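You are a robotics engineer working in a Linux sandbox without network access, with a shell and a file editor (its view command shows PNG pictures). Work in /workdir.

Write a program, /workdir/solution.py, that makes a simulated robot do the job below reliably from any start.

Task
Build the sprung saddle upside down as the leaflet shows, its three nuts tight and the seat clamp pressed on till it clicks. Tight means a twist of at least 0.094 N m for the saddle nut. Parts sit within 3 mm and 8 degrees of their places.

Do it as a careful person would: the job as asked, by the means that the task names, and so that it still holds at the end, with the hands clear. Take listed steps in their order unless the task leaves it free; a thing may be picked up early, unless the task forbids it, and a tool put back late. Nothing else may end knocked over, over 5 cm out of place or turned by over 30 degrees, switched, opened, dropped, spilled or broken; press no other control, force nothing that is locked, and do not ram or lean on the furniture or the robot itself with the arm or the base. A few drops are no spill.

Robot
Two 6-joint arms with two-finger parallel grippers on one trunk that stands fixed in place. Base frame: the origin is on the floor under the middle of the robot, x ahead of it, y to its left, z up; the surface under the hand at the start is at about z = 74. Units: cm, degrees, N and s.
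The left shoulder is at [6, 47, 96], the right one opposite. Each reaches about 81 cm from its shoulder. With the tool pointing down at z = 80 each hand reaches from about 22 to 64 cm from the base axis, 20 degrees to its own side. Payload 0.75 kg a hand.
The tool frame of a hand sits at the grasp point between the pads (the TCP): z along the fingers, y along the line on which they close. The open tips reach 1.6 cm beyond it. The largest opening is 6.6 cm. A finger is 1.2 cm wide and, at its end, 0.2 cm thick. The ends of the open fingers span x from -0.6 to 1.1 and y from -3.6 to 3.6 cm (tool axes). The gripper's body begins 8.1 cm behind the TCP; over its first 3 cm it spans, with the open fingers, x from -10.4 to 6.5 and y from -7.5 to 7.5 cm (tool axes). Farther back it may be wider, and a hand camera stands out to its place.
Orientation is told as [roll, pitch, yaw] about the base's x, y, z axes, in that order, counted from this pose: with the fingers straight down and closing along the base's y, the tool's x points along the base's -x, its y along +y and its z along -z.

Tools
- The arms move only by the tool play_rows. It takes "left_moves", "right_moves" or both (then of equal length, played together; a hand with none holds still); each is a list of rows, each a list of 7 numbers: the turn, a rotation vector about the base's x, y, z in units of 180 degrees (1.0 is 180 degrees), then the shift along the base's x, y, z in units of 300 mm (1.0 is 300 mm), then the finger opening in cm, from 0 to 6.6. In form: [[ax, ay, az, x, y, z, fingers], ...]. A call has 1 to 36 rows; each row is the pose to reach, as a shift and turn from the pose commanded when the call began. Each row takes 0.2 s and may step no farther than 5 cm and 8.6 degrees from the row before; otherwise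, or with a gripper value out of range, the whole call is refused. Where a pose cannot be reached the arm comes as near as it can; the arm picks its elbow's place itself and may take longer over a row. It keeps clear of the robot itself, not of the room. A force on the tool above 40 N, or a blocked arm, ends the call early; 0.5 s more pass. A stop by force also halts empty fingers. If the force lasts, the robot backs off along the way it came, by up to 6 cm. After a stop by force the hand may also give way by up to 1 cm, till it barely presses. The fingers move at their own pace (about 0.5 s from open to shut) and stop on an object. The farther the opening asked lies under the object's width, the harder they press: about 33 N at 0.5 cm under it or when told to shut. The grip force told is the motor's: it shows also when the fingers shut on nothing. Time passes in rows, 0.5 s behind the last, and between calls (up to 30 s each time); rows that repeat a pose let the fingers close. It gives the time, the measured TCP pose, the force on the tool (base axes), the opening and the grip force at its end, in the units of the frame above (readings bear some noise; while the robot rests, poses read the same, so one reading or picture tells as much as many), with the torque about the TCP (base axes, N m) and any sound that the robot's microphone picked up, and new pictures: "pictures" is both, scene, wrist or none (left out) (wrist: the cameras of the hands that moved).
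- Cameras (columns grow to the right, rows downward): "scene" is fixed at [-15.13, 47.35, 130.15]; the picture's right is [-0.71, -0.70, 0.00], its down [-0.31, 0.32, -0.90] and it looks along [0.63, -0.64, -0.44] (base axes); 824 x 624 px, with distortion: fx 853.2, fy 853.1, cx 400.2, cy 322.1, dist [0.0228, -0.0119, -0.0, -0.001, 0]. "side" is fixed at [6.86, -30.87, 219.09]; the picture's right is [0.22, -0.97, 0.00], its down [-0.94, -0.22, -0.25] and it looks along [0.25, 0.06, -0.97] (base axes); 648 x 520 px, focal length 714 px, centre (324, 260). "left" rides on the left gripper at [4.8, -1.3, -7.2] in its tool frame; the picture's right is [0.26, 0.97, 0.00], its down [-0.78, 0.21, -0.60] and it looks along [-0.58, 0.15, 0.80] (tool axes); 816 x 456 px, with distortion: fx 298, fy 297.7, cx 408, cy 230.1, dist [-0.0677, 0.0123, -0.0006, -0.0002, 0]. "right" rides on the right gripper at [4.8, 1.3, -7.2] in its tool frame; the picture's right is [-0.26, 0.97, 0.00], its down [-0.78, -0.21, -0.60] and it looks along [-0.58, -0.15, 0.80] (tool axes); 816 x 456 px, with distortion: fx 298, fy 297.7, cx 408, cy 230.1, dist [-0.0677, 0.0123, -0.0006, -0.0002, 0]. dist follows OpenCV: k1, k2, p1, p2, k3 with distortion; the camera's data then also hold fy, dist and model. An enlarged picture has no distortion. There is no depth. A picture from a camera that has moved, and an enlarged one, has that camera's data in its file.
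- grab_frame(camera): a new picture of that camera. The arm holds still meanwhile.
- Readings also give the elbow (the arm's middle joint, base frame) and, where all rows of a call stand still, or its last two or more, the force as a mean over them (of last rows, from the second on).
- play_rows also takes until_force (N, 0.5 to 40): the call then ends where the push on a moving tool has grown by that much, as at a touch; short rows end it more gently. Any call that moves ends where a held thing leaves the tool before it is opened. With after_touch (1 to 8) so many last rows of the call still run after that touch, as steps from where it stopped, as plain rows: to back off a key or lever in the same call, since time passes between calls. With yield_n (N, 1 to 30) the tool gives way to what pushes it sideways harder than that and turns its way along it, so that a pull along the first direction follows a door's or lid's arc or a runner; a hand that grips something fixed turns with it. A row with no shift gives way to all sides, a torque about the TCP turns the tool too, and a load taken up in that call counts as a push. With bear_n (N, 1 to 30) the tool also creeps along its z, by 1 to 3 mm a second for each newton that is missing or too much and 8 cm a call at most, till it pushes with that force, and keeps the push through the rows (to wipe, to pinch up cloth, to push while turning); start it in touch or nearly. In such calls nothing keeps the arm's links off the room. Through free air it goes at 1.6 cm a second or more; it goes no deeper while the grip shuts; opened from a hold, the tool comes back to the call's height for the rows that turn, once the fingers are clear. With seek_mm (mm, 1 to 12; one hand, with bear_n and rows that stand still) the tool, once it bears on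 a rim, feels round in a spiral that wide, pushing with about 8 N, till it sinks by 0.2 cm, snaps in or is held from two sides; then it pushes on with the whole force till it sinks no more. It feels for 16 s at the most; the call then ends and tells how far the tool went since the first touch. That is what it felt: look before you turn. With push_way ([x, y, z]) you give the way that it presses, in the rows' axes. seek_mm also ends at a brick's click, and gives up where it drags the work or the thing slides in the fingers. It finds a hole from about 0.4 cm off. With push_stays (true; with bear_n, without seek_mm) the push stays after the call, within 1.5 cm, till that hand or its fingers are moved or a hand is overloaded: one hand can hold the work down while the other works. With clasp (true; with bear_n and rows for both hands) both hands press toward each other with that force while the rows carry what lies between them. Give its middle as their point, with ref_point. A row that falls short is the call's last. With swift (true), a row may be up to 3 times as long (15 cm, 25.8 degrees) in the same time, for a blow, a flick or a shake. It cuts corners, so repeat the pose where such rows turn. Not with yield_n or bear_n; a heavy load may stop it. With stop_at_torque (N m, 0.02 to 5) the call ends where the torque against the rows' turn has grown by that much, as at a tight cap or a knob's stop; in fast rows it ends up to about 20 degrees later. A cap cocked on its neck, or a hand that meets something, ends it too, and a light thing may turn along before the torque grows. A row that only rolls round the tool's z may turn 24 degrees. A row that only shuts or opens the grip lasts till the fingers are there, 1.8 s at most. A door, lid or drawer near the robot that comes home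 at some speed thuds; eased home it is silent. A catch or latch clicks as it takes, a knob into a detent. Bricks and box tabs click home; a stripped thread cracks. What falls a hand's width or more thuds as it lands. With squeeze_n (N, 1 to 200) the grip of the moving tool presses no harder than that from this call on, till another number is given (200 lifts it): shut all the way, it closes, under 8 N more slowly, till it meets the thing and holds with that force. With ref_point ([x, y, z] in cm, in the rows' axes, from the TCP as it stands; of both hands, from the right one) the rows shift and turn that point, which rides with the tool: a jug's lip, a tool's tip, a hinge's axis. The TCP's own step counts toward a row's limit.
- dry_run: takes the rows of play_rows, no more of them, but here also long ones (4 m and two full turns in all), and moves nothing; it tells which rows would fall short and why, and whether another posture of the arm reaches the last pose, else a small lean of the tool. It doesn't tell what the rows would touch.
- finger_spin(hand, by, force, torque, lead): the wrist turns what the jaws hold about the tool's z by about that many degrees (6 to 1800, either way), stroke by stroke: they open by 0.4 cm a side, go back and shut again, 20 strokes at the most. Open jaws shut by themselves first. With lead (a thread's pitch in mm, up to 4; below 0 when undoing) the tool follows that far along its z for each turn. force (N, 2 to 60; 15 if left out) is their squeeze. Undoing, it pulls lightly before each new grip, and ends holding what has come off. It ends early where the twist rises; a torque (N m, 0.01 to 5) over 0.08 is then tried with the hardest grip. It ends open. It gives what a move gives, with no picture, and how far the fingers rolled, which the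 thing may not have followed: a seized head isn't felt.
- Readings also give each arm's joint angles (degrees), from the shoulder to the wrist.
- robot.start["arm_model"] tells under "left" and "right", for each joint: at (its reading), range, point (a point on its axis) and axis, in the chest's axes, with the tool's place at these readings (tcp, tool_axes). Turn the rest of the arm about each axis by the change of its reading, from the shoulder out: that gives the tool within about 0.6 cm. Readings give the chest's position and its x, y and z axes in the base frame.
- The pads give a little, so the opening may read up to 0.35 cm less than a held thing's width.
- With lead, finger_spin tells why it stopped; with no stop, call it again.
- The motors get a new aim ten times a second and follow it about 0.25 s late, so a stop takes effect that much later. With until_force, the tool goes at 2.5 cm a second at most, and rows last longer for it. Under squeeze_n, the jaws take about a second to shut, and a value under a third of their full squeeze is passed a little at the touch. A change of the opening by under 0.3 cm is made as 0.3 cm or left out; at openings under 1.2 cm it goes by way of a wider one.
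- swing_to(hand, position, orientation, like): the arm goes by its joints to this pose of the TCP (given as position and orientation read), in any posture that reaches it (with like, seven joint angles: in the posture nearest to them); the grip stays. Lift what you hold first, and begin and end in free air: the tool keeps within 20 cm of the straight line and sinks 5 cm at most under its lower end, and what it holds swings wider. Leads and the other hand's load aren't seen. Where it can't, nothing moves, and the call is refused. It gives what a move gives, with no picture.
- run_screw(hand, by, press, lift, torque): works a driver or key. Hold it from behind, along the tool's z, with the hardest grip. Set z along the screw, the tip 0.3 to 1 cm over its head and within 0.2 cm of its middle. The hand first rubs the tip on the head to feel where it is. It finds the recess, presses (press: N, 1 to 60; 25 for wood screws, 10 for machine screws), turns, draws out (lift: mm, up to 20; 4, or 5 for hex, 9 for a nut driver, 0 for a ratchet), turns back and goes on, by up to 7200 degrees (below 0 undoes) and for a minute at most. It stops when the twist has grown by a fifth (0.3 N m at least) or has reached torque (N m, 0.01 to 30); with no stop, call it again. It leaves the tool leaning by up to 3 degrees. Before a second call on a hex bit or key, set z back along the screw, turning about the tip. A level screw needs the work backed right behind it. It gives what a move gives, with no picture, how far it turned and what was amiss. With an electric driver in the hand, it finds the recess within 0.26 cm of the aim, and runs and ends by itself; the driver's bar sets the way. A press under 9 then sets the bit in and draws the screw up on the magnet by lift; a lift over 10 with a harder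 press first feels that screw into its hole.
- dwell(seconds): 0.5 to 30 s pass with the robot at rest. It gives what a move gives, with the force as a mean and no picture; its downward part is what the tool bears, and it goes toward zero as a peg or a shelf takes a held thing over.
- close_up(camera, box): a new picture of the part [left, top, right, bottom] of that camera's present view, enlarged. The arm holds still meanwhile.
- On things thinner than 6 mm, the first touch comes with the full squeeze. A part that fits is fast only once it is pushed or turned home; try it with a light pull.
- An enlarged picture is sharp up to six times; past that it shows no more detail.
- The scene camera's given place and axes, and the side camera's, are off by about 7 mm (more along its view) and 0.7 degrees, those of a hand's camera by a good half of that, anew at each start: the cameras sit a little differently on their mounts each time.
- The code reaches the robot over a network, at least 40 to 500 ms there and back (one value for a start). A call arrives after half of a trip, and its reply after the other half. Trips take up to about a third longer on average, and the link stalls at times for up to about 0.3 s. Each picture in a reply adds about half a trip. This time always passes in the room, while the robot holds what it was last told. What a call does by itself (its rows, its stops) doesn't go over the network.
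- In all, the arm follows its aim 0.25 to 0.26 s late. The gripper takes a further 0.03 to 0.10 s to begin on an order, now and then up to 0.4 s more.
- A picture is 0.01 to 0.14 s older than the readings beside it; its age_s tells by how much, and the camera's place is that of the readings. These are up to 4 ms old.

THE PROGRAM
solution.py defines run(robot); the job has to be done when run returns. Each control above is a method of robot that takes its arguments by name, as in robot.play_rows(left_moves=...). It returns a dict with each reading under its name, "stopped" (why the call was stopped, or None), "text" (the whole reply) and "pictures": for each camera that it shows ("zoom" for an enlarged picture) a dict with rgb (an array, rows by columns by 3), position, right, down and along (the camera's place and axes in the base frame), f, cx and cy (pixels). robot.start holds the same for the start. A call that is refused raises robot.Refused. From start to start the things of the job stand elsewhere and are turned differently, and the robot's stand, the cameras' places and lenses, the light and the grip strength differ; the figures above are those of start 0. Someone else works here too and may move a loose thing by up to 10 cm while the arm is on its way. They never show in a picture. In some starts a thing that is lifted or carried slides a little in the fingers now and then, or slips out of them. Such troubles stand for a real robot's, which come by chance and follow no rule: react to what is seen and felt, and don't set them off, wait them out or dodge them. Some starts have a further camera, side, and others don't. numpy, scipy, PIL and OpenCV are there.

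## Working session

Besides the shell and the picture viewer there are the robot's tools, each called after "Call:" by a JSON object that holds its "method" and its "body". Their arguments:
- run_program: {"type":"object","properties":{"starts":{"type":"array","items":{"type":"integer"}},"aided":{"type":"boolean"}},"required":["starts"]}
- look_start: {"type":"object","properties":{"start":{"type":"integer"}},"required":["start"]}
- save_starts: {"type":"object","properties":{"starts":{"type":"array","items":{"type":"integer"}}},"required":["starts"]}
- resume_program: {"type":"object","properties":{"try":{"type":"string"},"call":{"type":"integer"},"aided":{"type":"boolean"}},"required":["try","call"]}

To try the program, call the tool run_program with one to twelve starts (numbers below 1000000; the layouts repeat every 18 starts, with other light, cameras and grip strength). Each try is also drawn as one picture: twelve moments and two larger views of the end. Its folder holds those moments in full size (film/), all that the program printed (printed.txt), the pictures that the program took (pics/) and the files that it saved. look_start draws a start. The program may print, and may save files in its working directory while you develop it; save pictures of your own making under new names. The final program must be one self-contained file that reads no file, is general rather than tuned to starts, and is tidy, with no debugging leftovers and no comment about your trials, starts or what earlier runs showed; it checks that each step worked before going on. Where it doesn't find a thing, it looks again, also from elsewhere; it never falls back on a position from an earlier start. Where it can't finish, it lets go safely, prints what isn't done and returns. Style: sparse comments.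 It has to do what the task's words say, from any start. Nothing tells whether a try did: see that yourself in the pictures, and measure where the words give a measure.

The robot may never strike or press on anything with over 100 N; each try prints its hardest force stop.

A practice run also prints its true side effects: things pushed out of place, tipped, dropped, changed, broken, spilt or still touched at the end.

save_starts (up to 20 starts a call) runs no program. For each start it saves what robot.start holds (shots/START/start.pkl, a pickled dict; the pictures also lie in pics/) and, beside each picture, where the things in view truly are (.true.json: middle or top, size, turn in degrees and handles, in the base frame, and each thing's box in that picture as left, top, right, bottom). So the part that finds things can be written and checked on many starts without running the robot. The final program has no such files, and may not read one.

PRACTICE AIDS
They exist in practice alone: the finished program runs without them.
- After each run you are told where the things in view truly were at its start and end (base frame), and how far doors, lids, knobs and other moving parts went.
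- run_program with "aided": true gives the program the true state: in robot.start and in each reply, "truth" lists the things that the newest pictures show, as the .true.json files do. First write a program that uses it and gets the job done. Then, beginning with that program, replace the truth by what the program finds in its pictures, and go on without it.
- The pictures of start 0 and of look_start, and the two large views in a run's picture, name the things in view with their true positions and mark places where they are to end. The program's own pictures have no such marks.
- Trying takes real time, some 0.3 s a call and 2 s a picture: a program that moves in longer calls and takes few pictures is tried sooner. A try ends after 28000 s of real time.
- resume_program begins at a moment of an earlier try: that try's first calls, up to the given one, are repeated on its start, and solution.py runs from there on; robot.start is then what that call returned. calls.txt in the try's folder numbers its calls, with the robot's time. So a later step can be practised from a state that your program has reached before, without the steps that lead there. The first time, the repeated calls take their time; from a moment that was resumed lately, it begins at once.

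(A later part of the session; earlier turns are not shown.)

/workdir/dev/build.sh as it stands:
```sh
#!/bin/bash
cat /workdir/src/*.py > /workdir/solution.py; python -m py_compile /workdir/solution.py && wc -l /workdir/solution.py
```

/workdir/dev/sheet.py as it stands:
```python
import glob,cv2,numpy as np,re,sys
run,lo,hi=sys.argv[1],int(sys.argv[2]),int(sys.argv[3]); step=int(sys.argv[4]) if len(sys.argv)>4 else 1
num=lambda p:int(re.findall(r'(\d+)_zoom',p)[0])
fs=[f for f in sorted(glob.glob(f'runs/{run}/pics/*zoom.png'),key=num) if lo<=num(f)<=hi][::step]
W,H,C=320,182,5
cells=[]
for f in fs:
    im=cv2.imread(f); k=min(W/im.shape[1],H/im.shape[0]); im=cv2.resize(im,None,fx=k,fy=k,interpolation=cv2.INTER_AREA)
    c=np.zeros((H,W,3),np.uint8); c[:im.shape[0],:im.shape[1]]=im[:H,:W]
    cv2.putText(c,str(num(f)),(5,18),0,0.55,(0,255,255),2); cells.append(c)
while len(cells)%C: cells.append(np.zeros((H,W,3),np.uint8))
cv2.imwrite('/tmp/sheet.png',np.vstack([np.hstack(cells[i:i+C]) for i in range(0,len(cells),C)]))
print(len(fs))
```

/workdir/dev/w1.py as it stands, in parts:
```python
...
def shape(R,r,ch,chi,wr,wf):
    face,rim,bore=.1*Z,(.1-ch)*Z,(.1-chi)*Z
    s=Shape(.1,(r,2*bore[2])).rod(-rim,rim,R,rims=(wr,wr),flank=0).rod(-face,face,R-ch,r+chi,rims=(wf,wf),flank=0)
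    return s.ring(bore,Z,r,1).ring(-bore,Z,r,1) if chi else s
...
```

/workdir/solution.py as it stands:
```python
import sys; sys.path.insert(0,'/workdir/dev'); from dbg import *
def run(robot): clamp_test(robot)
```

```bash
cd /workdir && dev/build.sh && awk 'length>120' solution.py | wc -l && python -c "import solution; print('ok')" && diff dev/solution_final_v9.py solution.py; cp solution.py dev/solution_final_v10.py; grep -n "#" solution.py | grep -v "# --"
```

```text
2067 /workdir/solution.py
0
ok
447c447
<     Seat("seat clamp", CLAMP, (-0.13, 1, 85.68), [(0, 2.7, -1.72), (0, -2.7, -1.72)], 0.7),
---
>     Seat("seat clamp", CLAMP, (-0.16, 1, 85.68), [(0, 2.7, -1.72), (0, -2.7, -1.72)], 0.7),
1835c1835
<         wriggles, past = ((0.42, 0.1), (0.6, 0.18), (0.8, 0.1)), 0.24
---
>         wriggles, past, lead = ((0.42, 0.1), (0.6, 0.18), (0.8, 0.1)), 0.24, np.zeros(3)
1839c1839
<             arm.wriggle(shifted(hand, max(seat.drop - depth, -0.15) * Z), holes.mean(0), radius)
---
>             arm.wriggle(shifted(hand, lead + max(seat.drop - depth, -0.15) * Z), holes.mean(0), radius)
1845a1846,1849
>             if kind is CLAMP and aside > 0.06:
>                 # It stands on a bead of the rails: lift it, and aim off by the miss.
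>                 lead -= 0.7 * (carry(arm.hand(), holes) - carry(hand, holes)).mean(0) * [1, 1, 0]
>                 self.settle(arm, shifted(hand, lead + (seat.drop + 0.35) * Z), holes, 0.06, tries=6)
227:# Everything is placed in the board's frame: its middle is the origin, heights count from the floor.
438:# A nut slips over the plain end of its stud, and is screwed down from there.
667:GIVE = np.radians([0, 0.17, 0.1, 0.4, 0.3, 0])  # per N m
1266:                    score = max(score, 0.45 - 0.007 * len(tried))  # it may stand on edge
1638:            # A leaning hand slides forward as it presses on the floor.
1847:                # It stands on a bead of the rails: lift it, and aim off by the miss.
```

Call:
{"method": "run_program", "body": {"starts": [2017,2019,2021,2022,2023,2024,2026,2027,2029,2030,2032,2033], "aided": false}}

```text
start 2017: the program ran to its end; ended at 1493 s after 850 calls; force stops 0; side effects: none; picture: runs/038_start2017/film.png
truly, at the start (base frame, cm): spring cushion middle [27.0, 22.2, 74.4], turned -61.0 degrees; coil spring middle [60.2, 12.3, 75.7], turned 89.0 degrees; saddle washer middle [36.0, 12.0, 75.8], turned -90.0 degrees; spring cushion middle [36.6, -0.3, 75.3], turned -68.0 degrees; coil spring middle [46.6, 0.6, 77.4], turned 21.0 degrees; saddle washer middle [36.0, 6.5, 75.8], turned -90.0 degrees; nose spacer middle [37.5, -28.9, 76.4], turned 139.0 degrees; rail frame middle [39.5, -46.4, 75.3], turned 128.0 degrees; saddle nut middle [29.0, 12.0, 76.0], turned -90.0 degrees; saddle nut middle [29.0, 6.5, 76.0], turned -90.0 degrees; saddle nut middle [29.0, 1.0, 76.0], turned -90.0 degrees; seat clamp middle [29.5, -29.5, 76.6], turned -90.0 degrees; saddle top middle [39.1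, -16.0, 80.5], turned -90.0 degrees; saddle board middle [39.5, -17.0, 76.4], turned -90.0 degrees; saddle leaflet middle [68.8, -13.9, 87.3], turned -92.0 degrees
truly, at the end (base frame, cm): spring cushion middle [46.2, -10.2, 78.9], turned 103.0 degrees; coil spring middle [46.3, -10.2, 81.8], turned 161.0 degrees; saddle washer middle [46.2, -10.2, 84.9], turned -127.0 degrees; spring cushion middle [46.1, -21.8, 78.9], turned -104.0 degrees; coil spring middle [46.1, -21.8, 81.8], turned -54.0 degrees; saddle washer middle [46.1, -21.8, 84.9], turned -123.0 degrees; nose spacer middle [30.2, -15.8, 80.0], turned 168.0 degrees; rail frame middle [38.2, -15.9, 83.2], turned -91.0 degrees; saddle nut middle [30.2, -15.9, 82.3], turned -12.0 degrees; saddle nut middle [46.2, -21.8, 85.3], turned 178.0 degrees; saddle nut middle [46.3, -10.2, 85.3], turned -159.0 degrees; seat clamp middle [38.8, -15.9, 85.7], turned -91.0 degrees
done: cushion on the right stud
done: cushion on the left stud
done: spring on the right stud
done: spring on the left stud
done: spacer on the nose stud
done: rail frame
done: washer on the right stud
done: washer on the left stud
nut on the left stud: tightened with 0.20 N m
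done: nut on the left stud
nut on the right stud: tightened with 0.19 N m
done: nut on the right stud
nut on the nose stud: tightened with 0.22 N m
done: nut on the nose stud
done: seat clamp

start 2019: the program ran to its end; ended at 2267 s after 1566 calls; force stops 0; side effects: none; picture: runs/038_start2019/film.png
truly, at the start (base frame, cm): spring cushion middle [39.6, 32.3, 74.4], turned 131.0 degrees; coil spring middle [55.3, 33.4, 76.5], turned -68.0 degrees; saddle washer middle [41.0, 22.0, 75.8], turned -90.0 degrees; spring cushion middle [50.4, 11.5, 75.3], turned 103.0 degrees; coil spring middle [56.1, 8.9, 77.4], turned 86.0 degrees; saddle washer middle [41.0, 16.5, 75.8], turned -90.0 degrees; nose spacer middle [27.5, 19.1, 75.0], turned -90.0 degrees; rail frame middle [41.2, -35.9, 75.4], turned -118.0 degrees; saddle nut middle [34.0, 22.0, 76.0], turned -90.0 degrees; saddle nut middle [34.0, 16.5, 76.0], turned -90.0 degrees; saddle nut middle [34.0, 11.0, 76.0], turned -90.0 degrees; seat clamp middle [32.1, -20.6, 76.3], turned 29.0 degrees; saddle top middle [44.1, -6.0, 80.5], turned -90.0 degrees; saddle board middle [44.5, -7.0, 76.4], turned -90.0 degrees
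truly, at the end (base frame, cm): spring cushion middle [51.6, -11.8, 78.9], turned -4.0 degrees; coil spring middle [51.5, -11.8, 81.8], turned -127.0 degrees; saddle washer middle [51.6, -11.8, 84.9], turned 169.0 degrees; spring cushion middle [51.7, -0.2, 78.9], turned 132.0 degrees; coil spring middle [51.7, -0.3, 81.8], turned 84.0 degrees; saddle washer middle [51.7, -0.2, 84.9], turned -2.0 degrees; nose spacer middle [35.6, -5.9, 80.0], turned -119.0 degrees; rail frame middle [43.7, -5.9, 83.2], turned -91.0 degrees; saddle nut middle [35.6, -5.9, 82.3], turned -56.0 degrees; saddle nut middle [51.6, -11.9, 85.3], turned -104.0 degrees; saddle nut middle [51.7, -0.3, 85.3], turned -137.0 degrees; seat clamp middle [44.3, -5.9, 85.7], turned 89.0 degrees
done: cushion on the right stud
done: cushion on the left stud
done: spring on the right stud
done: spring on the left stud
done: spacer on the nose stud
done: rail frame
done: washer on the right stud
done: washer on the left stud
the left arm stopped in row 2 (left hand): the held thing left the tool; the commanded pose is now the measured one
the left arm stopped in row 1 (left hand): the held thing left the tool; the commanded pose is now the measured one
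nut on the left stud: tightened with 0.16 N m
done: nut on the left stud
nut on the right stud: tightened with 0.22 N m
done: nut on the right stud
nut on the nose stud: tightened with 0.25 N m
done: nut on the nose stud
the seat clamp lies otherwise than it seemed
done: seat clamp

start 2021: the program ran to its end; ended at 1580 s after 942 calls; force stops 0; side effects: none; picture: runs/038_start2021/film.png
truly, at the start (base frame, cm): spring cushion middle [45.5, 14.3, 74.4], turned 61.0 degrees; coil spring middle [58.4, 15.5, 75.7], turned 1.0 degrees; saddle washer middle [41.0, 7.0, 75.8], turned -90.0 degrees; spring cushion middle [43.7, -7.4, 75.3], turned 169.0 degrees; coil spring middle [55.2, -6.5, 77.4], turned -71.0 degrees; saddle washer middle [41.0, 1.5, 75.8], turned -90.0 degrees; nose spacer middle [28.0, -4.4, 75.0], turned -88.0 degrees; rail frame middle [45.0, -56.3, 74.9], turned -11.0 degrees; saddle nut middle [34.0, 7.0, 76.0], turned -90.0 degrees; saddle nut middle [34.0, 1.5, 76.0], turned -90.0 degrees; saddle nut middle [34.0, -4.0, 76.0], turned -90.0 degrees; seat clamp middle [30.6, -37.6, 76.4], turned -134.0 degrees; saddle top middle [44.1, -21.0, 80.5], turned -90.0 degrees; saddle board middle [44.5, -22.0, 76.4], turned -90.0 degrees
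truly, at the end (base frame, cm): spring cushion middle [51.3, -15.1, 78.9], turned 16.0 degrees; coil spring middle [51.3, -15.1, 81.8], turned -104.0 degrees; saddle washer middle [51.3, -15.1, 84.9], turned -138.0 degrees; spring cushion middle [51.3, -26.6, 78.9], turned 139.0 degrees; coil spring middle [51.3, -26.6, 81.8], turned 171.0 degrees; saddle washer middle [51.3, -26.6, 84.9], turned -126.0 degrees; nose spacer middle [35.3, -20.8, 80.0], turned -96.0 degrees; rail frame middle [43.3, -20.8, 83.2], turned -90.0 degrees; saddle nut middle [35.3, -20.8, 82.3], turned 139.0 degrees; saddle nut middle [51.3, -26.6, 85.3], turned 57.0 degrees; saddle nut middle [51.3, -15.0, 85.3], turned -166.0 degrees; seat clamp middle [43.9, -20.8, 85.7], turned -91.0 degrees; saddle board middle [44.4, -22.0, 76.4], turned -90.0 degrees; saddle top middle [43.8, -20.8, 80.5], turned -90.0 degrees
done: cushion on the right stud
done: cushion on the left stud
done: spring on the right stud
the left arm stopped in row 15 (left hand): the held thing left the tool; the commanded pose is now the measured one
the spring is not where it was
done: spring on the left stud
done: spacer on the nose stud
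done: rail frame
done: washer on the right stud
done: washer on the left stud
nut on the left stud: tightened with 0.22 N m
done: nut on the left stud
nut on the right stud: tightened with 0.21 N m
done: nut on the right stud
nut on the nose stud: tightened with 0.23 N m
done: nut on the nose stud
done: seat clamp

start 2022: the program ran to its end; ended at 1286 s after 827 calls; force stops 0; side effects: none; picture: runs/038_start2022/film.png
truly, at the start (base frame, cm): spring cushion middle [38.7, 22.7, 74.4], turned 96.0 degrees; coil spring middle [51.9, 19.8, 75.8], turned 4.0 degrees; saddle washer middle [36.0, 12.0, 75.8], turned -90.0 degrees; spring cushion middle [45.7, -2.0, 75.3], turned 177.0 degrees; coil spring middle [50.7, 3.7, 77.4], turned -90.0 degrees; saddle washer middle [36.0, 6.5, 75.8], turned -90.0 degrees; nose spacer middle [37.3, -2.6, 76.4], turned -113.0 degrees; rail frame middle [42.8, -45.9, 75.0], turned 178.0 degrees; saddle nut middle [29.0, 12.0, 76.0], turned -90.0 degrees; saddle nut middle [29.0, 6.5, 76.0], turned -90.0 degrees; saddle nut middle [29.0, 1.0, 76.0], turned -90.0 degrees; seat clamp middle [29.5, -29.5, 76.6], turned -90.0 degrees; saddle top middle [39.1, -16.0, 80.5], turned -90.0 degrees; saddle board middle [39.5, -17.0, 76.4], turned -90.0 degrees; saddle leaflet middle [67.1, -15.6, 87.3], turned -91.0 degrees
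truly, at the end (base frame, cm): spring cushion middle [46.2, -10.1, 78.9], turned -57.0 degrees; coil spring middle [46.2, -10.1, 81.8], turned -78.0 degrees; saddle washer middle [46.2, -10.1, 84.9], turned -108.0 degrees; spring cushion middle [46.1, -21.7, 78.9], turned -49.0 degrees; coil spring middle [46.1, -21.7, 81.8], turned -29.0 degrees; saddle washer middle [46.1, -21.7, 84.9], turned -108.0 degrees; nose spacer middle [30.2, -15.7, 80.0], turned -98.0 degrees; rail frame middle [38.2, -15.8, 83.2], turned -91.0 degrees; saddle nut middle [30.2, -15.8, 82.3], turned -75.0 degrees; saddle nut middle [46.1, -21.7, 85.3], turned -162.0 degrees; saddle nut middle [46.2, -10.1, 85.3], turned 44.0 degrees; seat clamp middle [38.8, -15.8, 85.7], turned -91.0 degrees
done: cushion on the right stud
done: cushion on the left stud
done: spring on the right stud
done: spring on the left stud
done: spacer on the nose stud
done: rail frame
done: washer on the right stud
done: washer on the left stud
nut on the left stud: tightened with 0.23 N m
done: nut on the left stud
nut on the right stud: tightened with 0.24 N m
done: nut on the right stud
nut on the nose stud: tightened with 0.23 N m
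done: nut on the nose stud
done: seat clamp

start 2023: the program ran to its end; ended at 1467 s after 1015 calls; force stops 0; side effects: none; picture: runs/038_start2023/film.png
truly, at the start (base frame, cm): spring cushion middle [58.4, 25.3, 74.4], turned -173.0 degrees; coil spring middle [42.2, 22.9, 76.5], turned 77.0 degrees; saddle washer middle [41.0, 17.0, 75.8], turned -90.0 degrees; spring cushion middle [44.7, 6.3, 75.3], turned 95.0 degrees; coil spring middle [54.4, 9.9, 77.4], turned 61.0 degrees; saddle washer middle [41.0, 11.5, 75.8], turned -90.0 degrees; nose spacer middle [41.9, -23.7, 76.4], turned -104.0 degrees; rail frame middle [46.7, -44.0, 74.9], turned -8.0 degrees; saddle nut middle [34.0, 17.0, 76.0], turned -90.0 degrees; saddle nut middle [34.0, 11.5, 76.0], turned -90.0 degrees; saddle nut middle [34.0, 6.0, 76.0], turned -90.0 degrees; seat clamp middle [32.6, -30.7, 76.3], turned -69.0 degrees; saddle top middle [44.1, -11.0, 80.5], turned -90.0 degrees; saddle board middle [44.5, -12.0, 76.4], turned -90.0 degrees
truly, at the end (base frame, cm): spring cushion middle [52.0, -5.6, 78.9], turned 109.0 degrees; coil spring middle [51.5, -17.2, 81.8], turned -14.0 degrees; saddle washer middle [52.0, -5.5, 84.9], turned 166.0 degrees; spring cushion middle [51.5, -17.1, 78.9], turned 92.0 degrees; coil spring middle [51.9, -5.6, 81.8], turned 12.0 degrees; saddle washer middle [51.5, -17.1, 84.9], turned -144.0 degrees; nose spacer middle [35.7, -10.7, 80.0], turned -106.0 degrees; rail frame middle [43.8, -11.0, 83.2], turned -92.0 degrees; saddle nut middle [35.8, -10.8, 82.3], turned 120.0 degrees; saddle nut middle [51.6, -17.1, 85.3], turned -145.0 degrees; saddle nut middle [52.0, -5.5, 85.3], turned -143.0 degrees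; seat clamp middle [44.4, -11.1, 85.7], turned -93.0 degrees
done: cushion on the right stud
done: cushion on the left stud
done: spring on the right stud
done: spring on the left stud
done: spacer on the nose stud
done: rail frame
done: washer on the right stud
done: washer on the left stud
nut on the left stud: tightened with 0.20 N m
done: nut on the left stud
nut on the right stud: tightened with 0.24 N m
done: nut on the right stud
nut on the nose stud: tightened with 0.24 N m
done: nut on the nose stud
done: seat clamp

start 2024: the program ran to its end; ended at 1660 s after 1068 calls; force stops 0; side effects: none; picture: runs/038_start2024/film.png
truly, at the start (base frame, cm): spring cushion middle [52.6, 15.1, 75.3], turned 12.0 degrees; coil spring middle [39.6, 19.8, 76.5], turned 135.0 degrees; saddle washer middle [46.0, 12.0, 75.8], turned -90.0 degrees; spring cushion middle [54.2, 1.5, 75.3], turned 0.0 degrees; coil spring middle [59.9, -0.6, 77.4], turned 104.0 degrees; saddle washer middle [46.0, 6.5, 75.8], turned -90.0 degrees; nose spacer middle [31.7, -17.7, 75.0], turned -89.0 degrees; rail frame middle [43.8, -44.5, 75.4], turned -70.0 degrees; saddle nut middle [39.0, 12.0, 76.0], turned -90.0 degrees; saddle nut middle [39.0, 6.5, 76.0], turned -90.0 degrees; saddle nut middle [39.0, 1.0, 76.0], turned -90.0 degrees; seat clamp middle [39.5, -29.5, 76.6], turned -90.0 degrees; saddle top middle [49.1, -16.0, 80.5], turned -90.0 degrees; saddle board middle [49.5, -17.0, 76.4], turned -90.0 degrees
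truly, at the end (base frame, cm): spring cushion middle [56.0, -10.3, 78.9], turned -43.0 degrees; coil spring middle [55.9, -21.9, 81.8], turned 133.0 degrees; saddle washer middle [56.0, -10.3, 84.9], turned -138.0 degrees; spring cushion middle [56.0, -21.9, 78.9], turned 45.0 degrees; coil spring middle [56.0, -10.3, 81.8], turned 120.0 degrees; saddle washer middle [55.9, -21.9, 84.9], turned -115.0 degrees; nose spacer middle [40.0, -16.0, 80.0], turned 41.0 degrees; rail frame middle [48.0, -16.1, 83.2], turned -90.0 degrees; saddle nut middle [40.0, -16.1, 82.3], turned -116.0 degrees; saddle nut middle [56.0, -10.3, 85.3], turned -153.0 degrees; saddle nut middle [56.0, -21.9, 85.3], turned -176.0 degrees; seat clamp middle [48.6, -16.1, 85.7], turned -91.0 degrees
done: cushion on the right stud
done: cushion on the left stud
done: spring on the right stud
done: spring on the left stud
done: spacer on the nose stud
done: rail frame
done: washer on the right stud
done: washer on the left stud
nut on the left stud: tightened with 0.22 N m
done: nut on the left stud
nut on the right stud: tightened with 0.22 N m
done: nut on the right stud
nut on the nose stud: tightened with 0.24 N m
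done: nut on the nose stud
the seat clamp did not go on
done: seat clamp

start 2026: the program ran to its end; ended at 1549 s after 902 calls; force stops 0; side effects: none; picture: runs/038_start2026/film.png
truly, at the start (base frame, cm): spring cushion middle [45.9, 12.7, 75.3], turned -52.0 degrees; coil spring middle [38.2, 23.6, 76.5], turned 162.0 degrees; saddle washer middle [36.0, 12.0, 75.8], turned -90.0 degrees; spring cushion middle [43.7, -1.4, 75.3], turned 26.0 degrees; coil spring middle [51.0, 1.1, 77.4], turned 136.0 degrees; saddle washer middle [36.0, 6.5, 75.8], turned -90.0 degrees; nose spacer middle [26.4, -3.6, 76.4], turned -107.0 degrees; rail frame middle [43.3, -49.6, 74.9], turned -8.0 degrees; saddle nut middle [29.0, 12.0, 76.0], turned -90.0 degrees; saddle nut middle [29.0, 6.5, 76.0], turned -90.0 degrees; saddle nut middle [29.0, 1.0, 76.0], turned -90.0 degrees; seat clamp middle [30.3, -38.4, 76.3], turned -115.0 degrees; saddle top middle [39.1, -16.0, 80.5], turned -90.0 degrees; saddle board middle [39.5, -17.0, 76.4], turned -90.0 degrees; saddle leaflet middle [66.8, -5.6, 87.3], turned -91.0 degrees
truly, at the end (base frame, cm): spring cushion middle [46.2, -10.2, 78.9], turned -152.0 degrees; coil spring middle [46.2, -10.2, 81.8], turned -52.0 degrees; saddle washer middle [46.2, -10.2, 84.9], turned -91.0 degrees; spring cushion middle [46.1, -21.8, 78.9], turned -4.0 degrees; coil spring middle [46.1, -21.8, 81.8], turned 167.0 degrees; saddle washer middle [46.1, -21.7, 84.9], turned -107.0 degrees; nose spacer middle [30.2, -15.8, 80.0], turned -78.0 degrees; rail frame middle [38.2, -15.9, 83.2], turned -91.0 degrees; saddle nut middle [30.2, -15.8, 82.3], turned -87.0 degrees; saddle nut middle [46.2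, -21.8, 85.3], turned -129.0 degrees; saddle nut middle [46.3, -10.2, 85.3], turned 149.0 degrees; seat clamp middle [38.8, -15.9, 85.7], turned -91.0 degrees
done: cushion on the right stud
the cushion does not go down
done: cushion on the left stud
done: spring on the right stud
done: spring on the left stud
done: spacer on the nose stud
done: rail frame
done: washer on the right stud
done: washer on the left stud
nut on the left stud: tightened with 0.19 N m
done: nut on the left stud
nut on the right stud: tightened with 0.26 N m
done: nut on the right stud
nut on the nose stud: tightened with 0.25 N m
done: nut on the nose stud
the seat clamp lies otherwise than it seemed
done: seat clamp

start 2027: the program ran to its end; ended at 2047 s after 1289 calls; force stops 0; side effects: none; picture: runs/038_start2027/film.png
truly, at the start (base frame, cm): spring cushion middle [53.0, 16.5, 75.3], turned -90.0 degrees; coil spring middle [58.2, 22.9, 76.5], turned 77.0 degrees; saddle washer middle [46.0, 17.0, 75.8], turned -90.0 degrees; spring cushion middle [52.2, 3.9, 75.3], turned 2.0 degrees; coil spring middle [59.7, 10.2, 77.4], turned 31.0 degrees; saddle washer middle [46.0, 11.5, 75.8], turned -90.0 degrees; nose spacer middle [32.4, -16.8, 75.0], turned 90.0 degrees; rail frame middle [47.6, -44.1, 75.2], turned -7.0 degrees; saddle nut middle [39.0, 17.0, 76.0], turned -90.0 degrees; saddle nut middle [39.0, 11.5, 76.0], turned -90.0 degrees; saddle nut middle [39.0, 6.0, 76.0], turned -90.0 degrees; seat clamp middle [39.5, -24.5, 76.6], turned -90.0 degrees; saddle top middle [49.1, -11.0, 80.5], turned -90.0 degrees; saddle board middle [49.5, -12.0, 76.4], turned -90.0 degrees
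truly, at the end (base frame, cm): spring cushion middle [56.6, -5.4, 78.9], turned -89.0 degrees; coil spring middle [56.3, -16.9, 81.8], turned 17.0 degrees; saddle washer middle [56.6, -5.3, 84.9], turned -10.0 degrees; spring cushion middle [56.3, -17.0, 78.9], turned 45.0 degrees; coil spring middle [56.6, -5.4, 81.8], turned 55.0 degrees; saddle washer middle [56.3, -16.9, 84.9], turned -95.0 degrees; nose spacer middle [40.4, -10.8, 80.0], turned -148.0 degrees; rail frame middle [48.5, -11.0, 83.2], turned -91.0 degrees; saddle nut middle [40.5, -10.8, 82.3], turned 119.0 degrees; saddle nut middle [56.3, -16.9, 85.3], turned -159.0 degrees; saddle nut middle [56.6, -5.3, 85.3], turned -177.0 degrees; seat clamp middle [49.1, -11.0, 85.7], turned -91.0 degrees
done: cushion on the right stud
done: cushion on the left stud
done: spring on the right stud
the spring is not where it was
done: spring on the left stud
done: spacer on the nose stud
done: rail frame
the washer did not go on
done: washer on the right stud
done: washer on the left stud
the right arm stopped in row 2 (right hand): the held thing left the tool; the commanded pose is now the measured one
nut on the left stud: tightened with 0.22 N m
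done: nut on the left stud
nut on the right stud: tightened with 0.25 N m
done: nut on the right stud
nut on the nose stud: tightened with 0.25 N m
done: nut on the nose stud
done: seat clamp

start 2029: the program ran to its end; ended at 1807 s after 940 calls; force stops 0; side effects: none; picture: runs/038_start2029/film.png
truly, at the start (base frame, cm): spring cushion middle [40.2, 26.7, 74.4], turned -171.0 degrees; coil spring middle [47.9, 16.2, 77.4], turned 7.0 degrees; saddle washer middle [41.0, 17.0, 75.8], turned -90.0 degrees; spring cushion middle [48.0, 8.7, 75.3], turned -90.0 degrees; coil spring middle [57.4, 4.4, 77.4], turned -79.0 degrees; saddle washer middle [41.0, 11.5, 75.8], turned -90.0 degrees; nose spacer middle [41.0, 6.0, 76.4], turned -90.0 degrees; rail frame middle [46.9, -38.7, 75.8], turned 85.0 degrees; saddle nut middle [34.0, 17.0, 76.0], turned -90.0 degrees; saddle nut middle [34.0, 11.5, 76.0], turned -90.0 degrees; saddle nut middle [34.0, 6.0, 76.0], turned -90.0 degrees; seat clamp middle [34.5, -24.5, 76.6], turned -90.0 degrees; saddle top middle [44.1, -11.0, 80.5], turned -90.0 degrees; saddle board middle [44.5, -12.0, 76.4], turned -90.0 degrees
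truly, at the end (base frame, cm): spring cushion middle [51.7, -17.3, 78.9], turned 51.0 degrees; coil spring middle [51.7, -17.3, 81.8], turned -54.0 degrees; saddle washer middle [52.2, -5.6, 84.9], turned 5.0 degrees; spring cushion middle [52.1, -5.7, 78.9], turned -165.0 degrees; coil spring middle [52.1, -5.7, 81.8], turned -82.0 degrees; saddle washer middle [51.7, -17.2, 84.9], turned -145.0 degrees; nose spacer middle [35.9, -10.9, 80.0], turned -47.0 degrees; rail frame middle [43.9, -11.1, 83.2], turned -92.0 degrees; saddle nut middle [36.0, -10.9, 82.3], turned 111.0 degrees; saddle nut middle [51.7, -17.3, 85.3], turned -147.0 degrees; saddle nut middle [52.2, -5.7, 85.3], turned -174.0 degrees; seat clamp middle [44.5, -11.2, 85.7], turned -93.0 degrees
done: cushion on the right stud
done: cushion on the left stud
done: spring on the right stud
done: spring on the left stud
done: spacer on the nose stud
done: rail frame
done: washer on the right stud
done: washer on the left stud
nut on the left stud: tightened with 0.22 N m
done: nut on the left stud
nut on the right stud: tightened with 0.21 N m
done: nut on the right stud
nut on the nose stud: tightened with 0.22 N m
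done: nut on the nose stud
done: seat clamp

start 2030: the program ran to its end; ended at 2125 s after 1172 calls; force stops 0; side effects: none; picture: runs/038_start2030/film.png
truly, at the start (base frame, cm): spring cushion middle [59.9, 19.2, 75.2], turned -94.0 degrees; coil spring middle [35.0, 27.7, 76.5], turned -85.0 degrees; saddle washer middle [41.0, 17.0, 75.8], turned -90.0 degrees; spring cushion middle [45.4, 10.8, 75.3], turned 2.0 degrees; coil spring middle [55.7, 8.7, 77.4], turned -90.0 degrees; saddle washer middle [41.0, 11.5, 75.8], turned -90.0 degrees; nose spacer middle [27.0, 1.7, 75.0], turned 89.0 degrees; rail frame middle [44.0, -42.6, 75.6], turned 74.0 degrees; saddle nut middle [34.0, 17.0, 76.0], turned -90.0 degrees; saddle nut middle [34.0, 11.5, 76.0], turned -90.0 degrees; saddle nut middle [34.0, 6.0, 76.0], turned -90.0 degrees; seat clamp middle [34.5, -24.5, 76.6], turned -90.0 degrees; saddle top middle [44.1, -11.0, 80.5], turned -90.0 degrees; saddle board middle [44.5, -12.0, 76.4], turned -90.0 degrees; saddle leaflet middle [71.5, -10.5, 87.3], turned -90.0 degrees
truly, at the end (base frame, cm): spring cushion middle [51.9, -5.3, 78.9], turned -138.0 degrees; coil spring middle [51.6, -16.9, 81.8], turned -176.0 degrees; saddle washer middle [51.9, -5.3, 84.9], turned 177.0 degrees; spring cushion middle [51.6, -16.9, 78.9], turned -43.0 degrees; coil spring middle [51.9, -5.4, 81.8], turned -137.0 degrees; saddle washer middle [51.6, -16.9, 84.9], turned -99.0 degrees; nose spacer middle [35.7, -10.7, 80.0], turned -96.0 degrees; rail frame middle [43.7, -10.9, 83.2], turned -92.0 degrees; saddle nut middle [51.6, -16.9, 85.3], turned 150.0 degrees; saddle nut middle [51.9, -5.3, 85.3], turned -150.0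 degrees; saddle nut middle [35.7, -10.7, 82.3], turned -105.0 degrees; seat clamp middle [44.3, -10.9, 85.7], turned -92.0 degrees
done: cushion on the right stud
done: cushion on the left stud
done: spring on the right stud
done: spring on the left stud
done: spacer on the nose stud
done: rail frame
done: washer on the right stud
done: washer on the left stud
the nut is not seen on its stud
the nut has come off its stud
nut on the left stud: tightened with 0.21 N m
done: nut on the left stud
nut on the right stud: tightened with 0.22 N m
done: nut on the right stud
the nut cannot be brought from where it is
nut on the nose stud: tightened with 0.24 N m
done: nut on the nose stud
done: seat clamp

start 2032: the program ran to its end; ended at 1462 s after 900 calls; force stops 0; side effects: none; picture: runs/038_start2032/film.png
truly, at the start (base frame, cm): spring cushion middle [50.0, 6.8, 75.3], turned 156.0 degrees; coil spring middle [54.3, 14.9, 76.5], turned -76.0 degrees; saddle washer middle [36.0, 7.0, 75.8], turned -90.0 degrees; spring cushion middle [42.8, 4.3, 75.3], turned -21.0 degrees; coil spring middle [47.7, -6.5, 77.4], turned -177.0 degrees; saddle washer middle [36.0, 1.5, 75.8], turned -90.0 degrees; nose spacer middle [43.4, -7.6, 76.4], turned 84.0 degrees; rail frame middle [44.8, -55.3, 74.9], turned -12.0 degrees; saddle nut middle [29.0, 7.0, 76.0], turned -90.0 degrees; saddle nut middle [29.0, 1.5, 76.0], turned -90.0 degrees; saddle nut middle [29.0, -4.0, 76.0], turned -90.0 degrees; seat clamp middle [44.2, -37.7, 76.3], turned -91.0 degrees; saddle top middle [39.1, -21.0, 80.5], turned -90.0 degrees; saddle board middle [39.5, -22.0, 76.4], turned -90.0 degrees; saddle leaflet middle [66.5, -15.8, 87.3], turned -90.0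 degrees
truly, at the end (base frame, cm): spring cushion middle [46.2, -15.5, 78.9], turned 112.0 degrees; coil spring middle [46.2, -15.5, 81.8], turned -91.0 degrees; saddle washer middle [46.2, -15.5, 84.9], turned -124.0 degrees; spring cushion middle [46.1, -27.1, 78.9], turned -5.0 degrees; coil spring middle [46.1, -27.0, 81.8], turned 169.0 degrees; saddle washer middle [46.1, -27.1, 84.9], turned -138.0 degrees; nose spacer middle [30.1, -21.2, 80.0], turned 143.0 degrees; rail frame middle [38.1, -21.2, 83.2], turned -91.0 degrees; saddle nut middle [30.1, -21.2, 82.3], turned -118.0 degrees; saddle nut middle [46.1, -27.1, 85.3], turned -172.0 degrees; saddle nut middle [46.2, -15.5, 85.3], turned -176.0 degrees; seat clamp middle [38.7, -21.2, 85.7], turned -91.0 degrees; saddle top middle [38.6, -21.2, 80.5], turned -90.0 degrees; saddle board middle [39.3, -22.2, 76.4], turned -90.0 degrees
done: cushion on the right stud
done: cushion on the left stud
done: spring on the right stud
the left arm stopped in row 5 (left hand): the held thing left the tool; the commanded pose is now the measured one
done: spring on the left stud
done: spacer on the nose stud
done: rail frame
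done: washer on the right stud
done: washer on the left stud
nut on the left stud: tightened with 0.23 N m
done: nut on the left stud
nut on the right stud: tightened with 0.24 N m
done: nut on the right stud
nut on the nose stud: tightened with 0.26 N m
done: nut on the nose stud
done: seat clamp

start 2033: the program ran to its end; ended at 1420 s after 936 calls; force stops 0; side effects: none; picture: runs/038_start2033/film.png
truly, at the start (base frame, cm): spring cushion middle [58.2, 16.6, 75.3], turned -90.0 degrees; coil spring middle [32.4, 25.0, 76.5], turned 29.0 degrees; saddle washer middle [41.0, 17.0, 75.8], turned -90.0 degrees; spring cushion middle [46.3, 6.3, 75.3], turned -25.0 degrees; coil spring middle [58.0, 3.4, 77.4], turned 141.0 degrees; saddle washer middle [41.0, 11.5, 75.8], turned -90.0 degrees; nose spacer middle [27.4, 13.7, 75.0], turned 85.0 degrees; rail frame middle [39.4, -40.7, 75.4], turned -64.0 degrees; saddle nut middle [34.0, 17.0, 76.0], turned -90.0 degrees; saddle nut middle [34.0, 11.5, 76.0], turned -90.0 degrees; saddle nut middle [34.0, 6.0, 76.0], turned -90.0 degrees; seat clamp middle [34.5, -24.5, 76.6], turned -90.0 degrees; saddle top middle [44.1, -11.0, 80.5], turned -90.0 degrees; saddle board middle [44.5, -12.0, 76.4], turned -90.0 degrees; saddle leaflet middle [74.3, -12.0, 87.3], turned -88.0 degrees
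truly, at the end (base frame, cm): spring cushion middle [51.0, -5.3, 78.9], turned -54.0 degrees; coil spring middle [51.1, -16.9, 81.8], turned -46.0 degrees; saddle washer middle [51.0, -5.3, 84.9], turned 0.0 degrees; spring cushion middle [51.1, -16.9, 78.9], turned -68.0 degrees; coil spring middle [50.9, -5.3, 81.8], turned 156.0 degrees; saddle washer middle [51.1, -16.9, 84.9], turned -136.0 degrees; nose spacer middle [35.0, -11.3, 80.0], turned -70.0 degrees; rail frame middle [43.0, -11.2, 83.2], turned -90.0 degrees; saddle nut middle [35.0, -11.3, 82.3], turned -61.0 degrees; saddle nut middle [51.1, -16.9, 85.3], turned 143.0 degrees; saddle nut middle [51.0, -5.3, 85.3], turned -137.0 degrees; seat clamp middle [43.6, -11.2, 85.7], turned -90.0 degrees
done: cushion on the right stud
done: cushion on the left stud
done: spring on the right stud
done: spring on the left stud
done: spacer on the nose stud
done: rail frame
done: washer on the right stud
done: washer on the left stud
nut on the left stud: tightened with 0.22 N m
done: nut on the left stud
nut on the right stud: tightened with 0.24 N m
done: nut on the right stud
nut on the nose stud: tightened with 0.24 N m
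done: nut on the nose stud
done: seat clamp
```

```bash
cd /workdir && cmp solution.py dev/solution_final_v10.py && cmp solution.py runs/038_start2030/solution.py && python - <<'E'
import cv2,numpy as np,glob
cells=[]
for d in sorted(glob.glob('runs/038_start*')):
    im=cv2.imread(sorted(glob.glob(d+'/film/*.png'))[-1]); im=cv2.resize(im,(420,int(420*im.shape[0]/im.shape[1])),interpolation=cv2.INTER_AREA)
    c=np.zeros((330,420,3),np.uint8); c[:min(330,im.shape[0])]=im[:330]; cv2.putText(c,d[-4:],(5,22),0,.8,(0,255,255),2); cells.append(c)
cv2.imwrite('/tmp/ends.png',np.vstack([np.hstack(cells[i:i+4]) for i in (0,4,8)]))
E
python dev/sheet.py 038_start2030 470 1250 2 && cp /tmp/sheet.png /tmp/s1.png
python dev/sheet.py 038_start2021 230 400 && cp /tmp/sheet.png /tmp/s2.png
python dev/sheet.py 038_start2032 200 340 && cp /tmp/sheet.png /tmp/s3.png
```

```text
44
26
23
```

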